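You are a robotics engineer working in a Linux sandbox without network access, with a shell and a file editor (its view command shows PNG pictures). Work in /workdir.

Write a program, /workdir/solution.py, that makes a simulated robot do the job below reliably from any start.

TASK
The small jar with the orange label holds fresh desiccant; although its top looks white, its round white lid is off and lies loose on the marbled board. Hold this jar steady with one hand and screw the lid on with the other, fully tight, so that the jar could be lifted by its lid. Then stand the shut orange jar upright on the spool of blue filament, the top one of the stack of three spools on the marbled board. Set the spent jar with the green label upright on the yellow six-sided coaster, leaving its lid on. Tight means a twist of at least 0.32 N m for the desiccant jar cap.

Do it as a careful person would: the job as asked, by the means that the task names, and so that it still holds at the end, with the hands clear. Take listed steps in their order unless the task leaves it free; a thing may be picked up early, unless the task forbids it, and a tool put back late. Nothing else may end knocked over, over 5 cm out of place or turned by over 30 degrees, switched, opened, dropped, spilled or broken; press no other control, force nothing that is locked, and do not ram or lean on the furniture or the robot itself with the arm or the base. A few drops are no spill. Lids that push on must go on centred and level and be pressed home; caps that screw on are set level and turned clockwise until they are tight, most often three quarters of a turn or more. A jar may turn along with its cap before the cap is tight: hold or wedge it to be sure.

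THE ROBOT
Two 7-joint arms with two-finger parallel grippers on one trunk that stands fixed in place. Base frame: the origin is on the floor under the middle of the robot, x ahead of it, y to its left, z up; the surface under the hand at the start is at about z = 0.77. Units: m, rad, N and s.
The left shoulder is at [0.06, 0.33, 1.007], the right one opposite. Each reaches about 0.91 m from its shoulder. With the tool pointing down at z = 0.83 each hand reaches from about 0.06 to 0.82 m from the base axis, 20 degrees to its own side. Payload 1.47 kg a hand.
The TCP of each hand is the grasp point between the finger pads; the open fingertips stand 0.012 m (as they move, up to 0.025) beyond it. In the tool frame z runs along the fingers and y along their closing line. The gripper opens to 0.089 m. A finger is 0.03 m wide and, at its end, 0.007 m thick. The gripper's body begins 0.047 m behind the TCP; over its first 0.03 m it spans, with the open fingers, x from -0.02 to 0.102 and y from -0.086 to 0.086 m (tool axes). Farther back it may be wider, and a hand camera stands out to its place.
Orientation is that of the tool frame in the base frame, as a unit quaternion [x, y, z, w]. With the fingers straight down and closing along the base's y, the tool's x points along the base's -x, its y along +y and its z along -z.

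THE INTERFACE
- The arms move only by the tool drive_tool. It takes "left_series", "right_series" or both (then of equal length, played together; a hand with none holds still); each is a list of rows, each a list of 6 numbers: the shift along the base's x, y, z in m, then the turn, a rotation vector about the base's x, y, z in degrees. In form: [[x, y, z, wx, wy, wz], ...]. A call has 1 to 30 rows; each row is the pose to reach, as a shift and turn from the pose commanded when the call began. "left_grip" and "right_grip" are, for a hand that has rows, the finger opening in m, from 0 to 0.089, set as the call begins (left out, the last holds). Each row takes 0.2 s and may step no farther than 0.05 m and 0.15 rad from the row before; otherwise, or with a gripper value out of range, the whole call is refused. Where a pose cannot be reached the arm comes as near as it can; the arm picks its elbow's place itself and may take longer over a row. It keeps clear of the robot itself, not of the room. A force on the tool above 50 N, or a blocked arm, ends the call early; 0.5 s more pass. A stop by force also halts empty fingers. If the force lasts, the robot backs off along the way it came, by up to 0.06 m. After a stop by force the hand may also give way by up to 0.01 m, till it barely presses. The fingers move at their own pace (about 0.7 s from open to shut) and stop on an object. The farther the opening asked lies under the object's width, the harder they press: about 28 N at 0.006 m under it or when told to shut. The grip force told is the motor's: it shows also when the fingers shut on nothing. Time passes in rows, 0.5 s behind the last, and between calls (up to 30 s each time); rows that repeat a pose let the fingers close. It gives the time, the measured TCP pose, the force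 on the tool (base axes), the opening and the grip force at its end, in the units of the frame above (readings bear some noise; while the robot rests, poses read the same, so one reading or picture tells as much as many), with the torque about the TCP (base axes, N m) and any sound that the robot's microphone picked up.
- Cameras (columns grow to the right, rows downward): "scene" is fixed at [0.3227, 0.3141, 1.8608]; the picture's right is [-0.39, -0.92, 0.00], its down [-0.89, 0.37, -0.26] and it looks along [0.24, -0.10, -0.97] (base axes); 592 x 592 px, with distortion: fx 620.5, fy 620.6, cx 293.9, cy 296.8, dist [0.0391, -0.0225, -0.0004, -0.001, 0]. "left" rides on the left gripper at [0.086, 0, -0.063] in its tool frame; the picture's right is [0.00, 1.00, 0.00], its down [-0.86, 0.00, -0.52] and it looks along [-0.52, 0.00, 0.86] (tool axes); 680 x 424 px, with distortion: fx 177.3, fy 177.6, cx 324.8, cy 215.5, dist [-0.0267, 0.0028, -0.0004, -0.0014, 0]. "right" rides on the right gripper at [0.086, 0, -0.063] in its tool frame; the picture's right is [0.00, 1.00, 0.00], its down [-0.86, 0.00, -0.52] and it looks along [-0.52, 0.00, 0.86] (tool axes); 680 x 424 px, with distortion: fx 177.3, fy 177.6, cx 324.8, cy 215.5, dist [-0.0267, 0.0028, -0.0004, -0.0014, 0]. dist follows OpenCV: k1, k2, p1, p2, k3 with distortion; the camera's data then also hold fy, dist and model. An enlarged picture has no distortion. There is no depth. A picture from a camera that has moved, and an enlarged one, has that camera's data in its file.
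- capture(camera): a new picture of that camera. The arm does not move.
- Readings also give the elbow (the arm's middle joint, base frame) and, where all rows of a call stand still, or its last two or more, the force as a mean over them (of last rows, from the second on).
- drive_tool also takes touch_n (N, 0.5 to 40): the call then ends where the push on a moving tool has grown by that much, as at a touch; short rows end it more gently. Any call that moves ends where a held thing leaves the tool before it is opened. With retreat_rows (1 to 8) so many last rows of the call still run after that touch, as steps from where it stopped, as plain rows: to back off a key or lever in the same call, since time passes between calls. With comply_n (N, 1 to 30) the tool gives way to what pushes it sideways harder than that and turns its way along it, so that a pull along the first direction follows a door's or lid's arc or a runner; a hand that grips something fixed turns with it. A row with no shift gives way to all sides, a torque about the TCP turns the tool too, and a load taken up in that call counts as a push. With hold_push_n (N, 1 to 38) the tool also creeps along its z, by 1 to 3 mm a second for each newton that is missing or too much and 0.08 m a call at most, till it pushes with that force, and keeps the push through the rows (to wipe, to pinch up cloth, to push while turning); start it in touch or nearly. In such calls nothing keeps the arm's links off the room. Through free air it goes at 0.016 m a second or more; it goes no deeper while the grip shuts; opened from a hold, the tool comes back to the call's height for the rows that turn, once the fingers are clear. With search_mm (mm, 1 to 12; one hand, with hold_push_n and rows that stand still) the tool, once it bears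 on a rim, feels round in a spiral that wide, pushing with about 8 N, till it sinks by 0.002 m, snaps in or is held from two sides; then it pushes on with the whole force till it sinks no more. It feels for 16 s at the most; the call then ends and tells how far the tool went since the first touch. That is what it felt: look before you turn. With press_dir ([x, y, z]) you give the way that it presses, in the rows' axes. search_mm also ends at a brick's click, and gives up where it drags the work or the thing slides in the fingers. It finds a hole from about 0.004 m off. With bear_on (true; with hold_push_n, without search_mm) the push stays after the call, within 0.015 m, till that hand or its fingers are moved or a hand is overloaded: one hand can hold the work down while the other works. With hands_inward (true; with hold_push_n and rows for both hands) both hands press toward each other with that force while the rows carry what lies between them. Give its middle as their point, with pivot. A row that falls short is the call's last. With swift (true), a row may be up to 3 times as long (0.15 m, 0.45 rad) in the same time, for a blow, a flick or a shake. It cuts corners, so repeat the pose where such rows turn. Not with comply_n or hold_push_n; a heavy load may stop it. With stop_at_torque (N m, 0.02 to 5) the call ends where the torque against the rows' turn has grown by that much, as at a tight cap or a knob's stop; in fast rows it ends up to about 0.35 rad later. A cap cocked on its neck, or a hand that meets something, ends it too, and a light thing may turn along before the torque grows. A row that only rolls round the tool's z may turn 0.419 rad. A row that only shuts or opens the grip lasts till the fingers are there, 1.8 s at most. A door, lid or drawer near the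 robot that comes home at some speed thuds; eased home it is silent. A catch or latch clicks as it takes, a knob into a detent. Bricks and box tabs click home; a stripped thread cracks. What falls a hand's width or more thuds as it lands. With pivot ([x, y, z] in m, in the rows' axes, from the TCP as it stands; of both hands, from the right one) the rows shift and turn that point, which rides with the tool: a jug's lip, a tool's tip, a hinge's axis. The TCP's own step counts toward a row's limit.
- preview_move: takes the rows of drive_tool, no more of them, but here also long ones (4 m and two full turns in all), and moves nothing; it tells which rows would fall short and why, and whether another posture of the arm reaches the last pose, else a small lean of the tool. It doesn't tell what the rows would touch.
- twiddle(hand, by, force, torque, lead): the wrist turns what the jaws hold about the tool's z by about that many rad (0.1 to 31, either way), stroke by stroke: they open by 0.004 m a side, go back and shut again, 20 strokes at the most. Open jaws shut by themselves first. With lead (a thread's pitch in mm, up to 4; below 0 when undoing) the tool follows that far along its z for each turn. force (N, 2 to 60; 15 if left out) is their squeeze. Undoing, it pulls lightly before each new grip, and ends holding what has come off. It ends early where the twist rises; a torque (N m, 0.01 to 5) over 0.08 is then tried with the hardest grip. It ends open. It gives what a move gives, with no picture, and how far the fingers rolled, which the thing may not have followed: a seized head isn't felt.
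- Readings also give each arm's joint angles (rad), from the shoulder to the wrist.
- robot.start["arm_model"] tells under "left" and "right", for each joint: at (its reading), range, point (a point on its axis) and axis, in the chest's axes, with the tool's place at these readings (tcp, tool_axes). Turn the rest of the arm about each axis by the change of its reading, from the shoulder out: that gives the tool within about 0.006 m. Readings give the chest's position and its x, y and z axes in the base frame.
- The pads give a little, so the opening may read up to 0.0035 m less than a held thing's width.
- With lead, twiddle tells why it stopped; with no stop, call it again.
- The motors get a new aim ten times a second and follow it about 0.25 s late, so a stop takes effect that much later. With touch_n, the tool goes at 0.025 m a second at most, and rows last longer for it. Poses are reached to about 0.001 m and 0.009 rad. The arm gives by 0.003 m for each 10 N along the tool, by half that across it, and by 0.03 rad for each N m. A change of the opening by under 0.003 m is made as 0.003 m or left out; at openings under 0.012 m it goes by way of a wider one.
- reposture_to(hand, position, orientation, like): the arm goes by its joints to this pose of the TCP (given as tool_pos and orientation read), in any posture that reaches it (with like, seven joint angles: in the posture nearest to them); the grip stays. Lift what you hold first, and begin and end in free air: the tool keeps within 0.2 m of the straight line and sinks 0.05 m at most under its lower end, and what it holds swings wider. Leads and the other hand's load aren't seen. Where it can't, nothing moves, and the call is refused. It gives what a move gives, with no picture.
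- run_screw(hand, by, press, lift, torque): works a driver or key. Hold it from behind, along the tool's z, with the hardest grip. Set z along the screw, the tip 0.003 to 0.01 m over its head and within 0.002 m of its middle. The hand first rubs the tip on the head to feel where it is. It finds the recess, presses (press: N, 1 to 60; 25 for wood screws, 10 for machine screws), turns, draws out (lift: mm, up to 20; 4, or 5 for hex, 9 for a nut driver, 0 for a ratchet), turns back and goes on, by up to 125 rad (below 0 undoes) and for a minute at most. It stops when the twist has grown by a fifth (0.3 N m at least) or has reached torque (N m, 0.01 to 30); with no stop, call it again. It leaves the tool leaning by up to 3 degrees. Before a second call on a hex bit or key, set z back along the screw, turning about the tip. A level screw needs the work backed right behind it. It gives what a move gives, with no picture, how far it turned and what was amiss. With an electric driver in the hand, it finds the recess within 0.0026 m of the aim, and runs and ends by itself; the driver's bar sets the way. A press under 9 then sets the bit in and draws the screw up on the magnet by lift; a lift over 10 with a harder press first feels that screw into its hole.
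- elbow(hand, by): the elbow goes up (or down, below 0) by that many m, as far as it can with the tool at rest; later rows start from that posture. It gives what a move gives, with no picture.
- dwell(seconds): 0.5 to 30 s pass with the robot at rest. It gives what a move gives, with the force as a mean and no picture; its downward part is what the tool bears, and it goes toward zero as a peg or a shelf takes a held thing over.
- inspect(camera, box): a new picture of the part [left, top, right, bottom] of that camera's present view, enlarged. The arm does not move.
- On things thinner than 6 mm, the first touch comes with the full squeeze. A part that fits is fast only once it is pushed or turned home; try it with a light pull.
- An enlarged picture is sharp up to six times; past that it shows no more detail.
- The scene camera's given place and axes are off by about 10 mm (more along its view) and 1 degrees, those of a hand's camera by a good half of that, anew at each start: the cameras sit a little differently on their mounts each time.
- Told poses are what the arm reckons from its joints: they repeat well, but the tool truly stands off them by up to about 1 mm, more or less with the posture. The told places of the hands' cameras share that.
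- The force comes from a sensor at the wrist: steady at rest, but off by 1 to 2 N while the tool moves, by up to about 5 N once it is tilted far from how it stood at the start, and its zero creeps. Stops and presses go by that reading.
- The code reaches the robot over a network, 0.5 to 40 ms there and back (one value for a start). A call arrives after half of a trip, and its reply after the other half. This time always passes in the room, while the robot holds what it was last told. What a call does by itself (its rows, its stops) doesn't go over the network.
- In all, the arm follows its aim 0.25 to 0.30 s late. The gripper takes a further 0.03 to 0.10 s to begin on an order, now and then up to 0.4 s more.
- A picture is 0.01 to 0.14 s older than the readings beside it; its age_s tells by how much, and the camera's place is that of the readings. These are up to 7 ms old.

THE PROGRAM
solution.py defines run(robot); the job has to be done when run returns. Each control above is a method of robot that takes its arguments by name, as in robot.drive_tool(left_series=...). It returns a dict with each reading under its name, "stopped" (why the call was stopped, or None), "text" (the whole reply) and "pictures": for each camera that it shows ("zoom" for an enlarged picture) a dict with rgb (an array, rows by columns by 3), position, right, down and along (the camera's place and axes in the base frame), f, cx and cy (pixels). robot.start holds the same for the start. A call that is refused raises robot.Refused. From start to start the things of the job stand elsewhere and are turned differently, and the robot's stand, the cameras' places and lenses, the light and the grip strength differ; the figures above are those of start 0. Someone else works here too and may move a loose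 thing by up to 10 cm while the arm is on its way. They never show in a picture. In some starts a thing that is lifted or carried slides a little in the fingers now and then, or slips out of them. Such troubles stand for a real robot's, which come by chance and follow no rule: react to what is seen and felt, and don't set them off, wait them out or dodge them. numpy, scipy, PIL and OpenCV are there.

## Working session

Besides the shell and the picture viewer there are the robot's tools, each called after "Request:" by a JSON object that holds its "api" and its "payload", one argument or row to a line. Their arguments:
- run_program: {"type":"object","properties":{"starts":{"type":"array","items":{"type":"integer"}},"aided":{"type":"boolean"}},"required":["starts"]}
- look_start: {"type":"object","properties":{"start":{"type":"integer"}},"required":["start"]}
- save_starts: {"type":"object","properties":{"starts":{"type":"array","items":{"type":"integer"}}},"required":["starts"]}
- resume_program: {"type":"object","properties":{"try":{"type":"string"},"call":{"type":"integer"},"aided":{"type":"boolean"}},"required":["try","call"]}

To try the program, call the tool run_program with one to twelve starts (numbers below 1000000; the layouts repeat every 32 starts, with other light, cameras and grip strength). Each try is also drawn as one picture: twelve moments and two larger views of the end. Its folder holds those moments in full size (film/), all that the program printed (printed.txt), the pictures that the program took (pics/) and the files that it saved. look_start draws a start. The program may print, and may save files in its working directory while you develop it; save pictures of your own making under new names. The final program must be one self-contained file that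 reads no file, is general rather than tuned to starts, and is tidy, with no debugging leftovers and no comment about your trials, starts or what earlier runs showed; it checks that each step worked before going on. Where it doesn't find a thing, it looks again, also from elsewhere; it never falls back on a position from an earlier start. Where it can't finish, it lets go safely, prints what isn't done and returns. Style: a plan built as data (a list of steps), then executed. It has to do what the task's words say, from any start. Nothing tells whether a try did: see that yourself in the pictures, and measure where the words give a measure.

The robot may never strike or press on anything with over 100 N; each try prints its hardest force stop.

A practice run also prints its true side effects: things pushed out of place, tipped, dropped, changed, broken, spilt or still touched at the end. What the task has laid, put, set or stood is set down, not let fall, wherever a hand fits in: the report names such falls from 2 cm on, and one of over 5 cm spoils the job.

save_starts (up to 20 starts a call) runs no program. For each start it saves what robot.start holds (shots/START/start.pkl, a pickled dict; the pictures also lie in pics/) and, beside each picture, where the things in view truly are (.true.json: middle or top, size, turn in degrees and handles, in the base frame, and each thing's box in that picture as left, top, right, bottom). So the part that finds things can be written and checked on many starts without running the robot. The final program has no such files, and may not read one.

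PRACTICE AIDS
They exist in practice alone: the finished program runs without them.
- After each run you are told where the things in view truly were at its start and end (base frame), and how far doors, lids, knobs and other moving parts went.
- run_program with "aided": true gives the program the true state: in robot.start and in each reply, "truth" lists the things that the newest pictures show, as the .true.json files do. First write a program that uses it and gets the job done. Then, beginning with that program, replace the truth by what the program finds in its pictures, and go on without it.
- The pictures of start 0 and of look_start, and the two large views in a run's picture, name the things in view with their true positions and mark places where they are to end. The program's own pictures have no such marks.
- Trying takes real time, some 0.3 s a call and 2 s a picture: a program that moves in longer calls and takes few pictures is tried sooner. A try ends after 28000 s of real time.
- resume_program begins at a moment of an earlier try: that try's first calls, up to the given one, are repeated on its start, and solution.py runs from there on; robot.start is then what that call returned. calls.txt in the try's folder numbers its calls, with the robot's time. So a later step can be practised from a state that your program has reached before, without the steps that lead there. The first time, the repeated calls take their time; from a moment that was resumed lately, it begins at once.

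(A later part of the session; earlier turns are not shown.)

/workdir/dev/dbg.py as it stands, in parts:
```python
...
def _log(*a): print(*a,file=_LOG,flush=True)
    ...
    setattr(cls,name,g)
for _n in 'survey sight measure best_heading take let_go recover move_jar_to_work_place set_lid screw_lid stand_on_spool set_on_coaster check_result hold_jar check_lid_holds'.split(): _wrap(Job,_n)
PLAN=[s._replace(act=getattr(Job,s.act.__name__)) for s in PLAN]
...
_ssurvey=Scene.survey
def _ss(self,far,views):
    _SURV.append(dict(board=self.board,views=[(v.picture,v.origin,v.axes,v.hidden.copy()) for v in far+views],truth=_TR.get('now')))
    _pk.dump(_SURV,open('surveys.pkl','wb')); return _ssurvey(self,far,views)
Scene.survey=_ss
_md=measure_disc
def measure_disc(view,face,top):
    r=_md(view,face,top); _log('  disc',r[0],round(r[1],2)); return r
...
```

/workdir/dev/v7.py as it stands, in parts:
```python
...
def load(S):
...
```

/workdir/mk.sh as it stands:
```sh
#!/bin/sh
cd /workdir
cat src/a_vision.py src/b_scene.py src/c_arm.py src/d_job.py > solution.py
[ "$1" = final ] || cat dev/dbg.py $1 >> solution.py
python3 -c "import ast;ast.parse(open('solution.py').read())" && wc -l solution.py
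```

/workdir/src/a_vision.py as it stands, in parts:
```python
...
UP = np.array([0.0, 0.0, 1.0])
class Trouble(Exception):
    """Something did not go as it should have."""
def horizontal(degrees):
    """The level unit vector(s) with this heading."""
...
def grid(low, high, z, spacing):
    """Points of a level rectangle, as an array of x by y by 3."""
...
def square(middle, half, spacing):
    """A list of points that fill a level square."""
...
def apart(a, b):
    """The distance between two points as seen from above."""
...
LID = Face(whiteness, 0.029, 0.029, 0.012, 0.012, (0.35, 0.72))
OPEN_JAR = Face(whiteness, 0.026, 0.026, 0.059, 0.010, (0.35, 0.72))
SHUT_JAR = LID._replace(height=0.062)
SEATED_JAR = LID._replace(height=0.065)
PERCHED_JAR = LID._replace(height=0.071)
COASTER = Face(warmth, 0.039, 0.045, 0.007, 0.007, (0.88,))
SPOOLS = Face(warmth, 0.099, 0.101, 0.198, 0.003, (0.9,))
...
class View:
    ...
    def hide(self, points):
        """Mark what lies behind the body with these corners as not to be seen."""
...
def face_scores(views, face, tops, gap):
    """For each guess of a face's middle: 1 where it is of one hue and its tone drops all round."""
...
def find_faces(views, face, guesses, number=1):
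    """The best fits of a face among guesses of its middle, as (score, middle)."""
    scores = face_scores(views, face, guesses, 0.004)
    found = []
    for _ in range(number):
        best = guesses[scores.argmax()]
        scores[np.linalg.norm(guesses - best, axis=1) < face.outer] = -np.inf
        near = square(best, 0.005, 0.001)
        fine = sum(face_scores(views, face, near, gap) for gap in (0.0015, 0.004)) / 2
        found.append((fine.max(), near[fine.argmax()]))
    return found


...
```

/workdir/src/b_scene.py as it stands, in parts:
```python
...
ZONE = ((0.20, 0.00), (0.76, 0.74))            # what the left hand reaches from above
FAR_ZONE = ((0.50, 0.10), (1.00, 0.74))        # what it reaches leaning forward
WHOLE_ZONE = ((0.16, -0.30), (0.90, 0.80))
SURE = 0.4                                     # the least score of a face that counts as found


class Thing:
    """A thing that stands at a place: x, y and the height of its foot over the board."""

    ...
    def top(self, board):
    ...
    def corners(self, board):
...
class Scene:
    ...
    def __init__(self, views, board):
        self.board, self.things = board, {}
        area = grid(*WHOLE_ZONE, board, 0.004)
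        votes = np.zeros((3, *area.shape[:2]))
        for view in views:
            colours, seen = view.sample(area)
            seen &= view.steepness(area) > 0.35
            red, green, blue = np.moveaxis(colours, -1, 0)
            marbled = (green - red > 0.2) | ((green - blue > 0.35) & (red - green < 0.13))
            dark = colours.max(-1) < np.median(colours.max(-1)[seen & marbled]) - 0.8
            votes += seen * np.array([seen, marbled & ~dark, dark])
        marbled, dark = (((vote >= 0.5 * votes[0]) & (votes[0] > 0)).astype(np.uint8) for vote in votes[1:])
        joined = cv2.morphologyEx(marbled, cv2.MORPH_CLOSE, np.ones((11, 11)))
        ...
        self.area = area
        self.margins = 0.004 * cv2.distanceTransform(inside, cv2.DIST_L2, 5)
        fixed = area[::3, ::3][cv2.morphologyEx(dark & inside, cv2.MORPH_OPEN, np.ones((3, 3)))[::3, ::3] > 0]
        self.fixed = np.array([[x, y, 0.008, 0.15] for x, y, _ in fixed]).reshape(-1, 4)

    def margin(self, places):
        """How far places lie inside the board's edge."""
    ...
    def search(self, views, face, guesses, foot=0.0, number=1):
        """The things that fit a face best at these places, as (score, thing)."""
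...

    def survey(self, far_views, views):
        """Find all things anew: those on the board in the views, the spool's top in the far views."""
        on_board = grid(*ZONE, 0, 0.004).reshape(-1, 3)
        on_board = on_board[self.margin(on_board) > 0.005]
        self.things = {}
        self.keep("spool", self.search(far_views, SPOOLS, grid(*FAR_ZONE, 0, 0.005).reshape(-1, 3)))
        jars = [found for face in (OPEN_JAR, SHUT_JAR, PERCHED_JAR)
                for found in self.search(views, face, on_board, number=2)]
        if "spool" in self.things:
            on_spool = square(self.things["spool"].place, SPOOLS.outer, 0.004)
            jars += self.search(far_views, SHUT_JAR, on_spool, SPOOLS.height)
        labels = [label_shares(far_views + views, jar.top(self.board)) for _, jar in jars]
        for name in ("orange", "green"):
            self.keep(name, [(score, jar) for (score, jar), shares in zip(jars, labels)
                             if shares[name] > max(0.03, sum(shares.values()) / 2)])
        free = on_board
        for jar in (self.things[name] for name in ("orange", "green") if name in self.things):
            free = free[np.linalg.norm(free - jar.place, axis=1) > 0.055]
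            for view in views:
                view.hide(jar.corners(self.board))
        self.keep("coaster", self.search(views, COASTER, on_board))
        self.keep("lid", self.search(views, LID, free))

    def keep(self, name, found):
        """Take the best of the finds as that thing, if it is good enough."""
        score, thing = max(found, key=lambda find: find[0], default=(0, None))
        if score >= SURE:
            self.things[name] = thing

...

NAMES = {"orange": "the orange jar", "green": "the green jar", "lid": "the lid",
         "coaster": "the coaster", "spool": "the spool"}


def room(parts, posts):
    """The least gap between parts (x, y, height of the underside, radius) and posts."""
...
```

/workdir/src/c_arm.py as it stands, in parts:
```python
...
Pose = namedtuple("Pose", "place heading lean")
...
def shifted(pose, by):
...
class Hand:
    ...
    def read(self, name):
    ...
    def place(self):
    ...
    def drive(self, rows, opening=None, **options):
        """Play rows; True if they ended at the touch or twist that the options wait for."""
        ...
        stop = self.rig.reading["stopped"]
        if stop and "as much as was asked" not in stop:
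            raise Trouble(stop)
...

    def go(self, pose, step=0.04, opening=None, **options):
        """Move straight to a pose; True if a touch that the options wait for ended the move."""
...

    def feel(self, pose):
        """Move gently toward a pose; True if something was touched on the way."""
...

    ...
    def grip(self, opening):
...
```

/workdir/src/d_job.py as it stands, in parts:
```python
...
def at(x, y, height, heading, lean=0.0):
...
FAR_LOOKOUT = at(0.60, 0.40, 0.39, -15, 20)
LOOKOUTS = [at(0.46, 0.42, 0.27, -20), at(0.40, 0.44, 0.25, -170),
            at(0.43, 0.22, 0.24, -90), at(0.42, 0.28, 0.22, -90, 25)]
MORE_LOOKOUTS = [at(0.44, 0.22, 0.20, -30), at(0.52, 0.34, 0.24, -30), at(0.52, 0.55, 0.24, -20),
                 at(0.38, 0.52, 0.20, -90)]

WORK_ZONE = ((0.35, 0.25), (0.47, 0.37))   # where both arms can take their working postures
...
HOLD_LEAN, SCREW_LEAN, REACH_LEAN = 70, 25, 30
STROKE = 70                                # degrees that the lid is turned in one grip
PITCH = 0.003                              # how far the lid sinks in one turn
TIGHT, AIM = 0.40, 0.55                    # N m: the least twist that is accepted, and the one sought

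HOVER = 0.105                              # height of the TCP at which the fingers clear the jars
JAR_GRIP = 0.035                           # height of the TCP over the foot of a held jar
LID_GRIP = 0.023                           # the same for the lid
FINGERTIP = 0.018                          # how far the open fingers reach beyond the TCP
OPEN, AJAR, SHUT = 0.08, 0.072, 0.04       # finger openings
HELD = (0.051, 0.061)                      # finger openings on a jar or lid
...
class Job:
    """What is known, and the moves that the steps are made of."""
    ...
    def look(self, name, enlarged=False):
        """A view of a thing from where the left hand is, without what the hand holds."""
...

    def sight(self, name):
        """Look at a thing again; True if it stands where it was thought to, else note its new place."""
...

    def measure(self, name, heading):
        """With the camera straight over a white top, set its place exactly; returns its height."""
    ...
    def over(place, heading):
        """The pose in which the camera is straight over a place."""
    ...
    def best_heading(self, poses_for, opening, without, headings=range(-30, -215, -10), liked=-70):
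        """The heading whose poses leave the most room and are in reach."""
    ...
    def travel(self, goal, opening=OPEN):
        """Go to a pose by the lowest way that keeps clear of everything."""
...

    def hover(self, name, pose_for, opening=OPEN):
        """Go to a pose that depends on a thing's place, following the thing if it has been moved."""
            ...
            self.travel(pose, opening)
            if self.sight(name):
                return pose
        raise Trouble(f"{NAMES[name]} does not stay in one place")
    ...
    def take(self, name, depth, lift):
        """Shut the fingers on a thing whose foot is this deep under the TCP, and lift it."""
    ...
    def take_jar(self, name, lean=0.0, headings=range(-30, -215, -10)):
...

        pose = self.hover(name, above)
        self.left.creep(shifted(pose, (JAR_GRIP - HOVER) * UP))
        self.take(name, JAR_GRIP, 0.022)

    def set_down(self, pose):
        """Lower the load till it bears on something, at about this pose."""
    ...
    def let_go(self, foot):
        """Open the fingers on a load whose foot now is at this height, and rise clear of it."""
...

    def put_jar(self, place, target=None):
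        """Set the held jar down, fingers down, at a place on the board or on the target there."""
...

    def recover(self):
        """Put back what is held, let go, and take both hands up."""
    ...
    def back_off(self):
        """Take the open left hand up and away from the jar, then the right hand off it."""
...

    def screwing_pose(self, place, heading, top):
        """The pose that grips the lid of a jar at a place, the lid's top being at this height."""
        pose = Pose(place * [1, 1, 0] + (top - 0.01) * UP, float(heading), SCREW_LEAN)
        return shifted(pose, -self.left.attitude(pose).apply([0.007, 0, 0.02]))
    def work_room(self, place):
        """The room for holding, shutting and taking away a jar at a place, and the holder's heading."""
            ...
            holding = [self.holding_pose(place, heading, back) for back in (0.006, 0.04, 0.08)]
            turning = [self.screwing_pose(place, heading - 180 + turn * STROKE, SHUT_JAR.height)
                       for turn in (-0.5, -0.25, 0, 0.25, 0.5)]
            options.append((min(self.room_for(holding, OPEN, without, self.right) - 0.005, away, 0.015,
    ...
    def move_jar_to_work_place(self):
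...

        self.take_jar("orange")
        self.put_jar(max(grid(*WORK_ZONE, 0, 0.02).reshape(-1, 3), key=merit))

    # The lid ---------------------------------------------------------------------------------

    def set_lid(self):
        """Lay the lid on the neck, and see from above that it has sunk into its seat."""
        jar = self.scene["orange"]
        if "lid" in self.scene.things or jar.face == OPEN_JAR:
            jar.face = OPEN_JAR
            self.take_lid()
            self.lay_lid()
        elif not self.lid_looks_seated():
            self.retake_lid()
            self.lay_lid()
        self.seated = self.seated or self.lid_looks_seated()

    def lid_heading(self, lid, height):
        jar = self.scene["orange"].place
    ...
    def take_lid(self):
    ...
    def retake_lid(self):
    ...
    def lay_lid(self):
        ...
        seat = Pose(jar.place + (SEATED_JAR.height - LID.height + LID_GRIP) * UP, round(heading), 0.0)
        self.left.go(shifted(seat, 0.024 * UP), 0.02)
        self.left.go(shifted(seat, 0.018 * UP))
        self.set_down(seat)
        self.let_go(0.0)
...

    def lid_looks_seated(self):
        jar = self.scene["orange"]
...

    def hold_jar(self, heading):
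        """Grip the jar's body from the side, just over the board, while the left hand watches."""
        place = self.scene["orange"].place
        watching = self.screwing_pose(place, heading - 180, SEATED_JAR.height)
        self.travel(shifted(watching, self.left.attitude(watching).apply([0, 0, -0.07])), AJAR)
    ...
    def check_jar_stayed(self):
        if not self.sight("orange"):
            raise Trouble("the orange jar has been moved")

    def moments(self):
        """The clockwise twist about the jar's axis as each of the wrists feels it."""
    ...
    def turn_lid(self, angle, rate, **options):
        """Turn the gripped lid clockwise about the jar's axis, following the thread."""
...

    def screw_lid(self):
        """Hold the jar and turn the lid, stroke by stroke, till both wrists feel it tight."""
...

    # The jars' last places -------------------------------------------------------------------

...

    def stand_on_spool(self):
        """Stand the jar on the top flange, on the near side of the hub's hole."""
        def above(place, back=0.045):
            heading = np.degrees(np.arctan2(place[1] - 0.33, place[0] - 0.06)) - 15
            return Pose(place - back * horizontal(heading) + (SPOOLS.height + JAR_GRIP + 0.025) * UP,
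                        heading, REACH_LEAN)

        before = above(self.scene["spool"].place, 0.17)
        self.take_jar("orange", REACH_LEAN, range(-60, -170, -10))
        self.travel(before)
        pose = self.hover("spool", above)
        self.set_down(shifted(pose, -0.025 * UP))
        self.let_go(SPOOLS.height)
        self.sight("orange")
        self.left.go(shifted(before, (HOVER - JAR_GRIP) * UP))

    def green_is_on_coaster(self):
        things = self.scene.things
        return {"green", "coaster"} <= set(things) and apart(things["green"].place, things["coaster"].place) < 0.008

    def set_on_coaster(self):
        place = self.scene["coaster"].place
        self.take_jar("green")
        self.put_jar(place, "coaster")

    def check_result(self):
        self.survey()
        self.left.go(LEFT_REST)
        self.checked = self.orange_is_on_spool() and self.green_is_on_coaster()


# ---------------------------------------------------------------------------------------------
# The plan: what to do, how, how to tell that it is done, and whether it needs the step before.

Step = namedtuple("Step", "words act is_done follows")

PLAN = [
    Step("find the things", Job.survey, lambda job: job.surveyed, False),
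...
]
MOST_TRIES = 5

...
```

```bash
cd /workdir; python3 - <<'EOF'
import re
def sub(path, old, new, count=1):
    s=open(path).read()
    assert old in s, (path, old[:60])
    open(path,'w').write(s.replace(old,new,count))

# ---- vision
sub('src/a_vision.py','''    scores = face_scores(views, face, guesses, 0.004)
''','''    scores = np.concatenate([face_scores(views, face, part, 0.004)
                             for part in np.array_split(guesses, len(guesses) // 2000 + 1)])
''')
sub('src/a_vision.py','''        found.append((fine.max(), near[fine.argmax()]))
''','''        found.append((fine.max(), np.average(near, axis=0, weights=np.maximum(fine - fine.max() + 0.04, 0))))
''')

# ---- scene
sub('src/b_scene.py','''        fixed = area[::3, ::3][cv2.morphologyEx(dark & inside, cv2.MORPH_OPEN, np.ones((3, 3)))[::3, ::3] > 0]
''','''        dark[:cells[:, 0].min() + 8] = 0
        fixed = area[::3, ::3][cv2.morphologyEx(dark, cv2.MORPH_OPEN, np.ones((3, 3)))[::3, ::3] > 0]
''')
s=open('src/b_scene.py').read()
a=s.index('    def survey(self'); b=s.index('    def keep(self')
s=s[:a]+'''    def survey(self, far_views, views):
        """Find all things anew: those on the board in the views, the spool's top in the far views."""
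        self.things = {}
        self.keep("spool", self.search(far_views, SPOOLS, grid(*FAR_ZONE, 0, 0.005).reshape(-1, 3)))
        places = grid(*ZONE, 0, 0.004).reshape(-1, 3)
        places = self.beside(places[self.margin(places) > 0.005], ["spool"])
        jars = [found for face in (OPEN_JAR, SHUT_JAR, PERCHED_JAR)
                for found in self.search(views, face, places, number=2)]
        if "spool" in self.things:
            on_spool = square(self["spool"].place, 0.075, 0.004)
            on_spool = on_spool[np.linalg.norm(on_spool - self["spool"].place, axis=1) < 0.075]
            jars += self.search(far_views, SHUT_JAR, on_spool, SPOOLS.height)
        labels = [label(far_views + views, jar.top(self.board)) for _, jar in jars]
        self.keep("orange", [find for find, colour in zip(jars, labels) if colour == "orange"])
        self.keep("green", [find for find, colour in zip(jars, labels) if colour == "green" and find[1].face == SHUT_JAR])
        for name, view in itertools.product(set(JARS) & set(self.things), views):
            view.hide(self[name].corners(self.board))
        self.keep("coaster", self.search(views, COASTER, places))
        self.keep("lid", self.search(views, LID, self.beside(places, JARS)))

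    def beside(self, places, names):
        """Those places at which a jar or lid would not stand in one of the named things."""
        for name in set(names) & set(self.things):
            places = places[np.linalg.norm((places - self[name].place)[:, :2], axis=1) > self[name].face.outer + 0.02]
        return places

'''+s[b:]
s=s.replace('''NAMES = {"orange": "the orange jar", "green": "the green jar", "lid": "the lid",
         "coaster": "the coaster", "spool": "the spool"}


''','')
s=s.replace('''SURE = 0.4                                     # the least score of a face that counts as found
''','''SURE = 0.4                                     # the least score of a face that counts as found
JARS = ("orange", "green")
NAMES = {"orange": "the orange jar", "green": "the green jar", "lid": "the lid",
         "coaster": "the coaster", "spool": "the spool"}
''')
open('src/b_scene.py','w').write(s)

sub('src/a_vision.py','''def measure_disc(''','''def label(views, top):
    """The colour of the label on the jar with this top, or None."""
    shares = label_shares(views, top)
    colour = max(shares, key=shares.get)
    return colour if shares[colour] > 0.03 else None


def measure_disc(''')

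# ---- arm
sub('src/c_arm.py','''"as much as was asked" not in stop''','''not any(words in stop for words in ("as much as was asked", "the amount asked"))''')
sub('src/c_arm.py','''    def feel(self''','''    def settle(self, pose):
        """Move to a pose, and make up for what the arm misses it by."""
        for _ in range(3):
            self.go(pose, 0.015)
            if np.linalg.norm(self.place - pose.place) < 0.0008:
                return

    def feel(self''')

# ---- job
J='src/d_job.py'
sub(J,'''LOOKOUTS = [at(0.46, 0.42, 0.27, -20), at(0.40, 0.44, 0.25, -170),
            at(0.43, 0.22, 0.24, -90), at(0.42, 0.28, 0.22, -90, 25)]
MORE_LOOKOUTS = [at(0.44, 0.22, 0.20, -30), at(0.52, 0.34, 0.24, -30), at(0.52, 0.55, 0.24, -20),
                 at(0.38, 0.52, 0.20, -90)]
''','''LOOKOUTS = [at(0.41, 0.42, 0.25, -15), at(0.46, 0.51, 0.25, -90), at(0.49, 0.40, 0.25, -165),
            at(0.42, 0.23, 0.23, -90)]
MORE_LOOKOUTS = [at(0.40, 0.20, 0.20, -30), at(0.54, 0.34, 0.24, -30), at(0.52, 0.55, 0.24, -20),
                 at(0.36, 0.50, 0.20, -90)]
''')
sub(J,'''TIGHT, AIM = 0.40, 0.55                    # N m: the least twist that is accepted, and the one sought
''','''SNUG, TIGHT, AIM = 0.15, 0.42, 0.55        # N m: where turning slows, the least accepted, the twist sought
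''')
sub(J,'''FINGERTIP = 0.018 ''','''CARRY = 0.04                               # height at which a jar's foot is carried
FINGERTIP = 0.018 ''')
s=open(J).read()
a=s.index('    def sight(self'); b=s.index('    def measure(self')
s=s[:a]+'''    def sight(self, name, slack=0.004):
        """Look at a thing again; True if it stands where it was thought to, else note its new place."""
        thing, view = self.scene[name], self.look(name)
        others = {*JARS, "lid"} - {name, self.load and self.load.name} if name in (*JARS, "lid") else ()
        for places, needed in ((square(thing.place, 0.008, 0.004), SURE),
                               (self.scene.beside(square(thing.place, 0.12, 0.004), others), SURE + 0.15)):
            (score, found), = self.scene.search([view], thing.face, places, thing.place[2])
            if score >= needed:
                if apart(found.place, thing.place) < slack:
                    return True
                thing.place = found.place
                return False
        raise Trouble(f"{NAMES[name]} is no longer where it was")

'''+s[b:]
s=s.replace('''    def hover(self, name, pose_for, opening=OPEN):''','''    def hover(self, name, pose_for, opening=OPEN, slack=0.004):''')
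s=s.replace('''            if self.sight(name):
                return pose''','''            if self.sight(name, slack):
                return pose''')
s=s.replace('''        self.take(name, JAR_GRIP, 0.022)''','''        self.take(name, JAR_GRIP, CARRY)''')
s=s.replace('''        pose = self.hover(name, above)
        self.left.creep''','''        pose = self.hover(name, above, slack=0.005)
        self.left.creep''')
a=s.index('    def put_jar(self'); b=s.index('    def recover(self')
s=s[:a]+'''    def landing(self, place, ahead=0.0):
        """Poses for setting the held jar down: some way past the place, over it, and on it."""
        def poses(heading):
            down = Pose(place + JAR_GRIP * UP, heading, 0.0)
            return [shifted(down, CARRY * UP + ahead * horizontal(heading)), shifted(down, CARRY * UP), down]

        return poses(self.best_heading(poses, AJAR, (self.load.name, "coaster"), liked=self.left.pose.heading))

'''+s[b:]
s=s.replace('''        self.take_jar("orange")
        self.put_jar(max(grid(*WORK_ZONE, 0, 0.02).reshape(-1, 3), key=merit))
''','''        place = max(grid(*WORK_ZONE, 0, 0.02).reshape(-1, 3), key=merit)
        self.take_jar("orange")
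        _, above, down = self.landing(place)
        self.travel(above)
        self.set_down(down)
        self.let_go(0.0)
        self.sight("orange")
''')
s=s.replace('''    def screwing_pose(self, place, heading, top):
        """The pose that grips the lid of a jar at a place, the lid's top being at this height."""
        pose = Pose(place * [1, 1, 0] + (top - 0.01) * UP, float(heading), SCREW_LEAN)''','''    def screwing_pose(self, place, heading):
        """The pose that grips the lid of a jar at a place, with the fingertips clear of the jar's body."""
        pose = Pose(place * [1, 1, 0] + 0.0555 * UP, float(heading), SCREW_LEAN)''')
s=s.replace('''self.screwing_pose(place, heading - 180 + turn * STROKE, SHUT_JAR.height)
                       for turn in (-0.5, -0.25, 0, 0.25, 0.5)]''','''self.screwing_pose(place, heading - 180 + turn * STROKE) for turn in np.linspace(-0.5, 0.5, 5)]''')
s=s.replace('self.screwing_pose(place, heading - 180, SEATED_JAR.height)','self.screwing_pose(place, heading - 180)')
a=s.index('    def set_lid(self'); b=s.index('    def lid_heading(self')
s=s[:a]+'''    def set_lid(self):
        """Lay the lid on the neck, and see from above that it has sunk into its seat."""
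        jar = self.scene["orange"]
        if "lid" in self.scene.things or jar.face == OPEN_JAR:
            jar.face = OPEN_JAR
            self.take_lid()
            self.lay_lid()
        elif self.lid_height() > SEATED_JAR.height + 0.002:
            self.retake_lid()
            self.lay_lid()
        self.seated = self.lid_height() <= SEATED_JAR.height + 0.002

'''+s[b:]
a=s.index('    def lid_looks_seated(self'); b=s.index('    def hold_jar(self')
s=s[:a]+'''    def lid_height(self):
        """Measure how high the top of the lid stands that lies on the orange jar."""
        jar = self.scene["orange"]
        heading = self.best_heading(lambda heading: [self.over(jar.place, heading)], AJAR, (),
                                    liked=self.left.pose.heading)
        jar.face = LID._replace(height=self.measure("orange", heading))
        return jar.face.height

'''+s[b:]
s=s.replace('''        self.left.go(shifted(seat, 0.024 * UP), 0.02)
        self.left.go(shifted(seat, 0.018 * UP))
''','''        self.left.go(shifted(seat, 0.028 * UP), 0.02)
        self.left.settle(shifted(seat, 0.022 * UP))
''')
s=s.replace('''        if not self.sight("orange"):
            raise Trouble("the orange jar has been moved")''','''        if not self.sight("orange", 0.006):
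            raise Trouble("the orange jar has been moved")''')
a=s.index('    def screw_lid(self'); b=s.index("    # The jars' last places")
s=s[:a]+'''    def stroke(self, first, last, twists):
        """Grip the lid and turn it from one heading toward another, noting the twists on the way."""
        self.left.grip(0.068)
        self.left.settle(self.screwing_pose(self.scene["orange"].place, first))
        zero = self.moments()
        self.left.grip(SHUT)
        if not HELD[0] < self.left.width < HELD[1]:
            raise Trouble("the left hand has not got the lid")
        self.left.drive([[0, 0, -0.0012, 0, 0, 0]])
        while self.left.pose.heading > last + 2 and not self.is_tight(twists):
            if max(twists[-5:], default=0) >= SNUG:
                self.turn_lid(3, 3)
            elif self.turn_lid(self.left.pose.heading - last, 4, stop_at_torque=SNUG):
                twists.append(SNUG)
                continue
            twists.append(min(self.moments() - zero))
        return first - self.left.pose.heading

    @staticmethod
    def is_tight(twists):
        """Whether the twist has reached its aim, or stays high while a grip slips."""
        return max(twists, default=0) >= AIM or len(twists) > 8 and min(twists[-8:]) >= TIGHT

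    def screw_lid(self):
        """Hold the jar and turn the lid till both wrists feel it tight; then see that it has gone down."""
        heading = self.work_room(self.scene["orange"].place)[1]
        self.hold_jar(heading)
        turned, twists = 0.0, []
        while turned < 720 and not self.is_tight(twists):
            turned += self.stroke(heading - 180 + STROKE / 2, heading - 180 - STROKE / 2, twists)
        self.left.grip(AJAR)
        self.back_off()
        if not self.is_tight(twists) or self.lid_height() > (SHUT_JAR.height + SEATED_JAR.height) / 2 + 0.0005:
            raise Trouble("the lid has not taken the thread")
        self.tight = True
        print(f"the lid is tight after {turned:.0f} degrees, at {max(twists):.2f} N m")

'''+s[b:]
a=s.index('    def stand_on_spool(self'); b=s.index("    def check_result(self")
s=s[:a]+'''    def stand_on_spool(self):
        """Stand the jar on the top flange, on the near side of the hub's hole."""
        def above(place, back=0.045):
            heading = np.degrees(np.arctan2(place[1] - 0.33, place[0] - 0.06)) - 15
            return Pose(place - back * horizontal(heading) + (SPOOLS.height + JAR_GRIP + CARRY) * UP,
                        heading, REACH_LEAN)

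        before = above(self.scene["spool"].place, 0.17)
        self.take_jar("orange", REACH_LEAN, range(-60, -170, -10))
        self.travel(before)
        pose = self.hover("spool", above, slack=0.01)
        self.set_down(shifted(pose, -CARRY * UP))
        self.let_go(SPOOLS.height)
        self.sight("orange")
        self.left.go(shifted(before, (HOVER - JAR_GRIP - CARRY) * UP))

    def green_is_on_coaster(self):
        things = self.scene.things
        return {"green", "coaster"} <= set(things) and apart(things["green"].place, things["coaster"].place) < 0.008

    def set_on_coaster(self):
        """Carry the jar past the coaster for a clear look at it, then set the jar inside its rim."""
        coaster = self.scene["coaster"]
        self.take_jar("green")
        for _ in range(3):
            heading = self.hover("coaster", lambda place: self.landing(place, 0.065)[0], slack=0.0025).heading
            down = Pose(coaster.place + JAR_GRIP * UP, heading, 0.0)
            self.travel(shifted(down, CARRY * UP))
            if self.sight("coaster", 0.012):
                break
        else:
            raise Trouble("the coaster does not stay in one place")
        self.set_down(down)
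        self.let_go(0.003)
        self.measure("green", heading)

'''+s[b:]
s=s.replace('MOST_TRIES = 5','MOST_TRIES = 3')
open(J,'w').write(s)

s=open('dev/dbg.py').read()
s=s.replace("hold_jar check_lid_holds'","hold_jar stroke lid_height'")
a=s.index('def _ss('); b=s.index('Scene.survey=_ss')
s=s[:a]+'''def _ss(self,far,views):
    _SURV.append(1)
    _pk.dump(dict(board=self.board,views=[({**v.picture,'rgb':cv2.imencode('.png',v.picture['rgb'])[1]},v.origin,v.axes,cv2.imencode('.png',v.hidden)[1]) for v in far+views],truth=_TR.get('now')),open('survey%d.pkl'%len(_SURV),'wb'))
    return _ssurvey(self,far,views)
'''+s[b:]
s=s.replace("_md=measure_disc","""_ls=label_shares
def label_shares(views,top):
    r=_ls(views,top); _log('  label',top.round(3),{k:round(float(x),2) for k,x in r.items()}); return r
_mo=Job.moments
def _m(self):
    r=_mo(self); _log('  moments',r.round(3),round(self.left.pose.heading,1)); return r
Job.moments=_m
_md=measure_disc""")
open('dev/dbg.py','w').write(s)
EOF
./mk.sh; rm runs/011_start3/surveys.pkl; python3 -m pyflakes solution.py 2>&1 | head; sed -n '/def let_go/,/def landing/p' src/d_job.py; df -h /workdir | tail -1
```

```text
1116 solution.py
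python3.13: No module named pyflakes
    def let_go(self, foot):
        """Open the fingers on a load whose foot now is at this height, and rise clear of it."""
        thing, pose = self.scene[self.load.name], self.left.pose
        thing.place = np.array([*pose.place[:2], foot])
        self.load = None
        self.left.grip(AJAR)
        self.left.go(shifted(pose, (foot + HOVER - pose.place[2]) * UP), 0.015)

    def landing(self, place, ahead=0.0):
/dev/vda        252G  1.9G   80G   3% /
```

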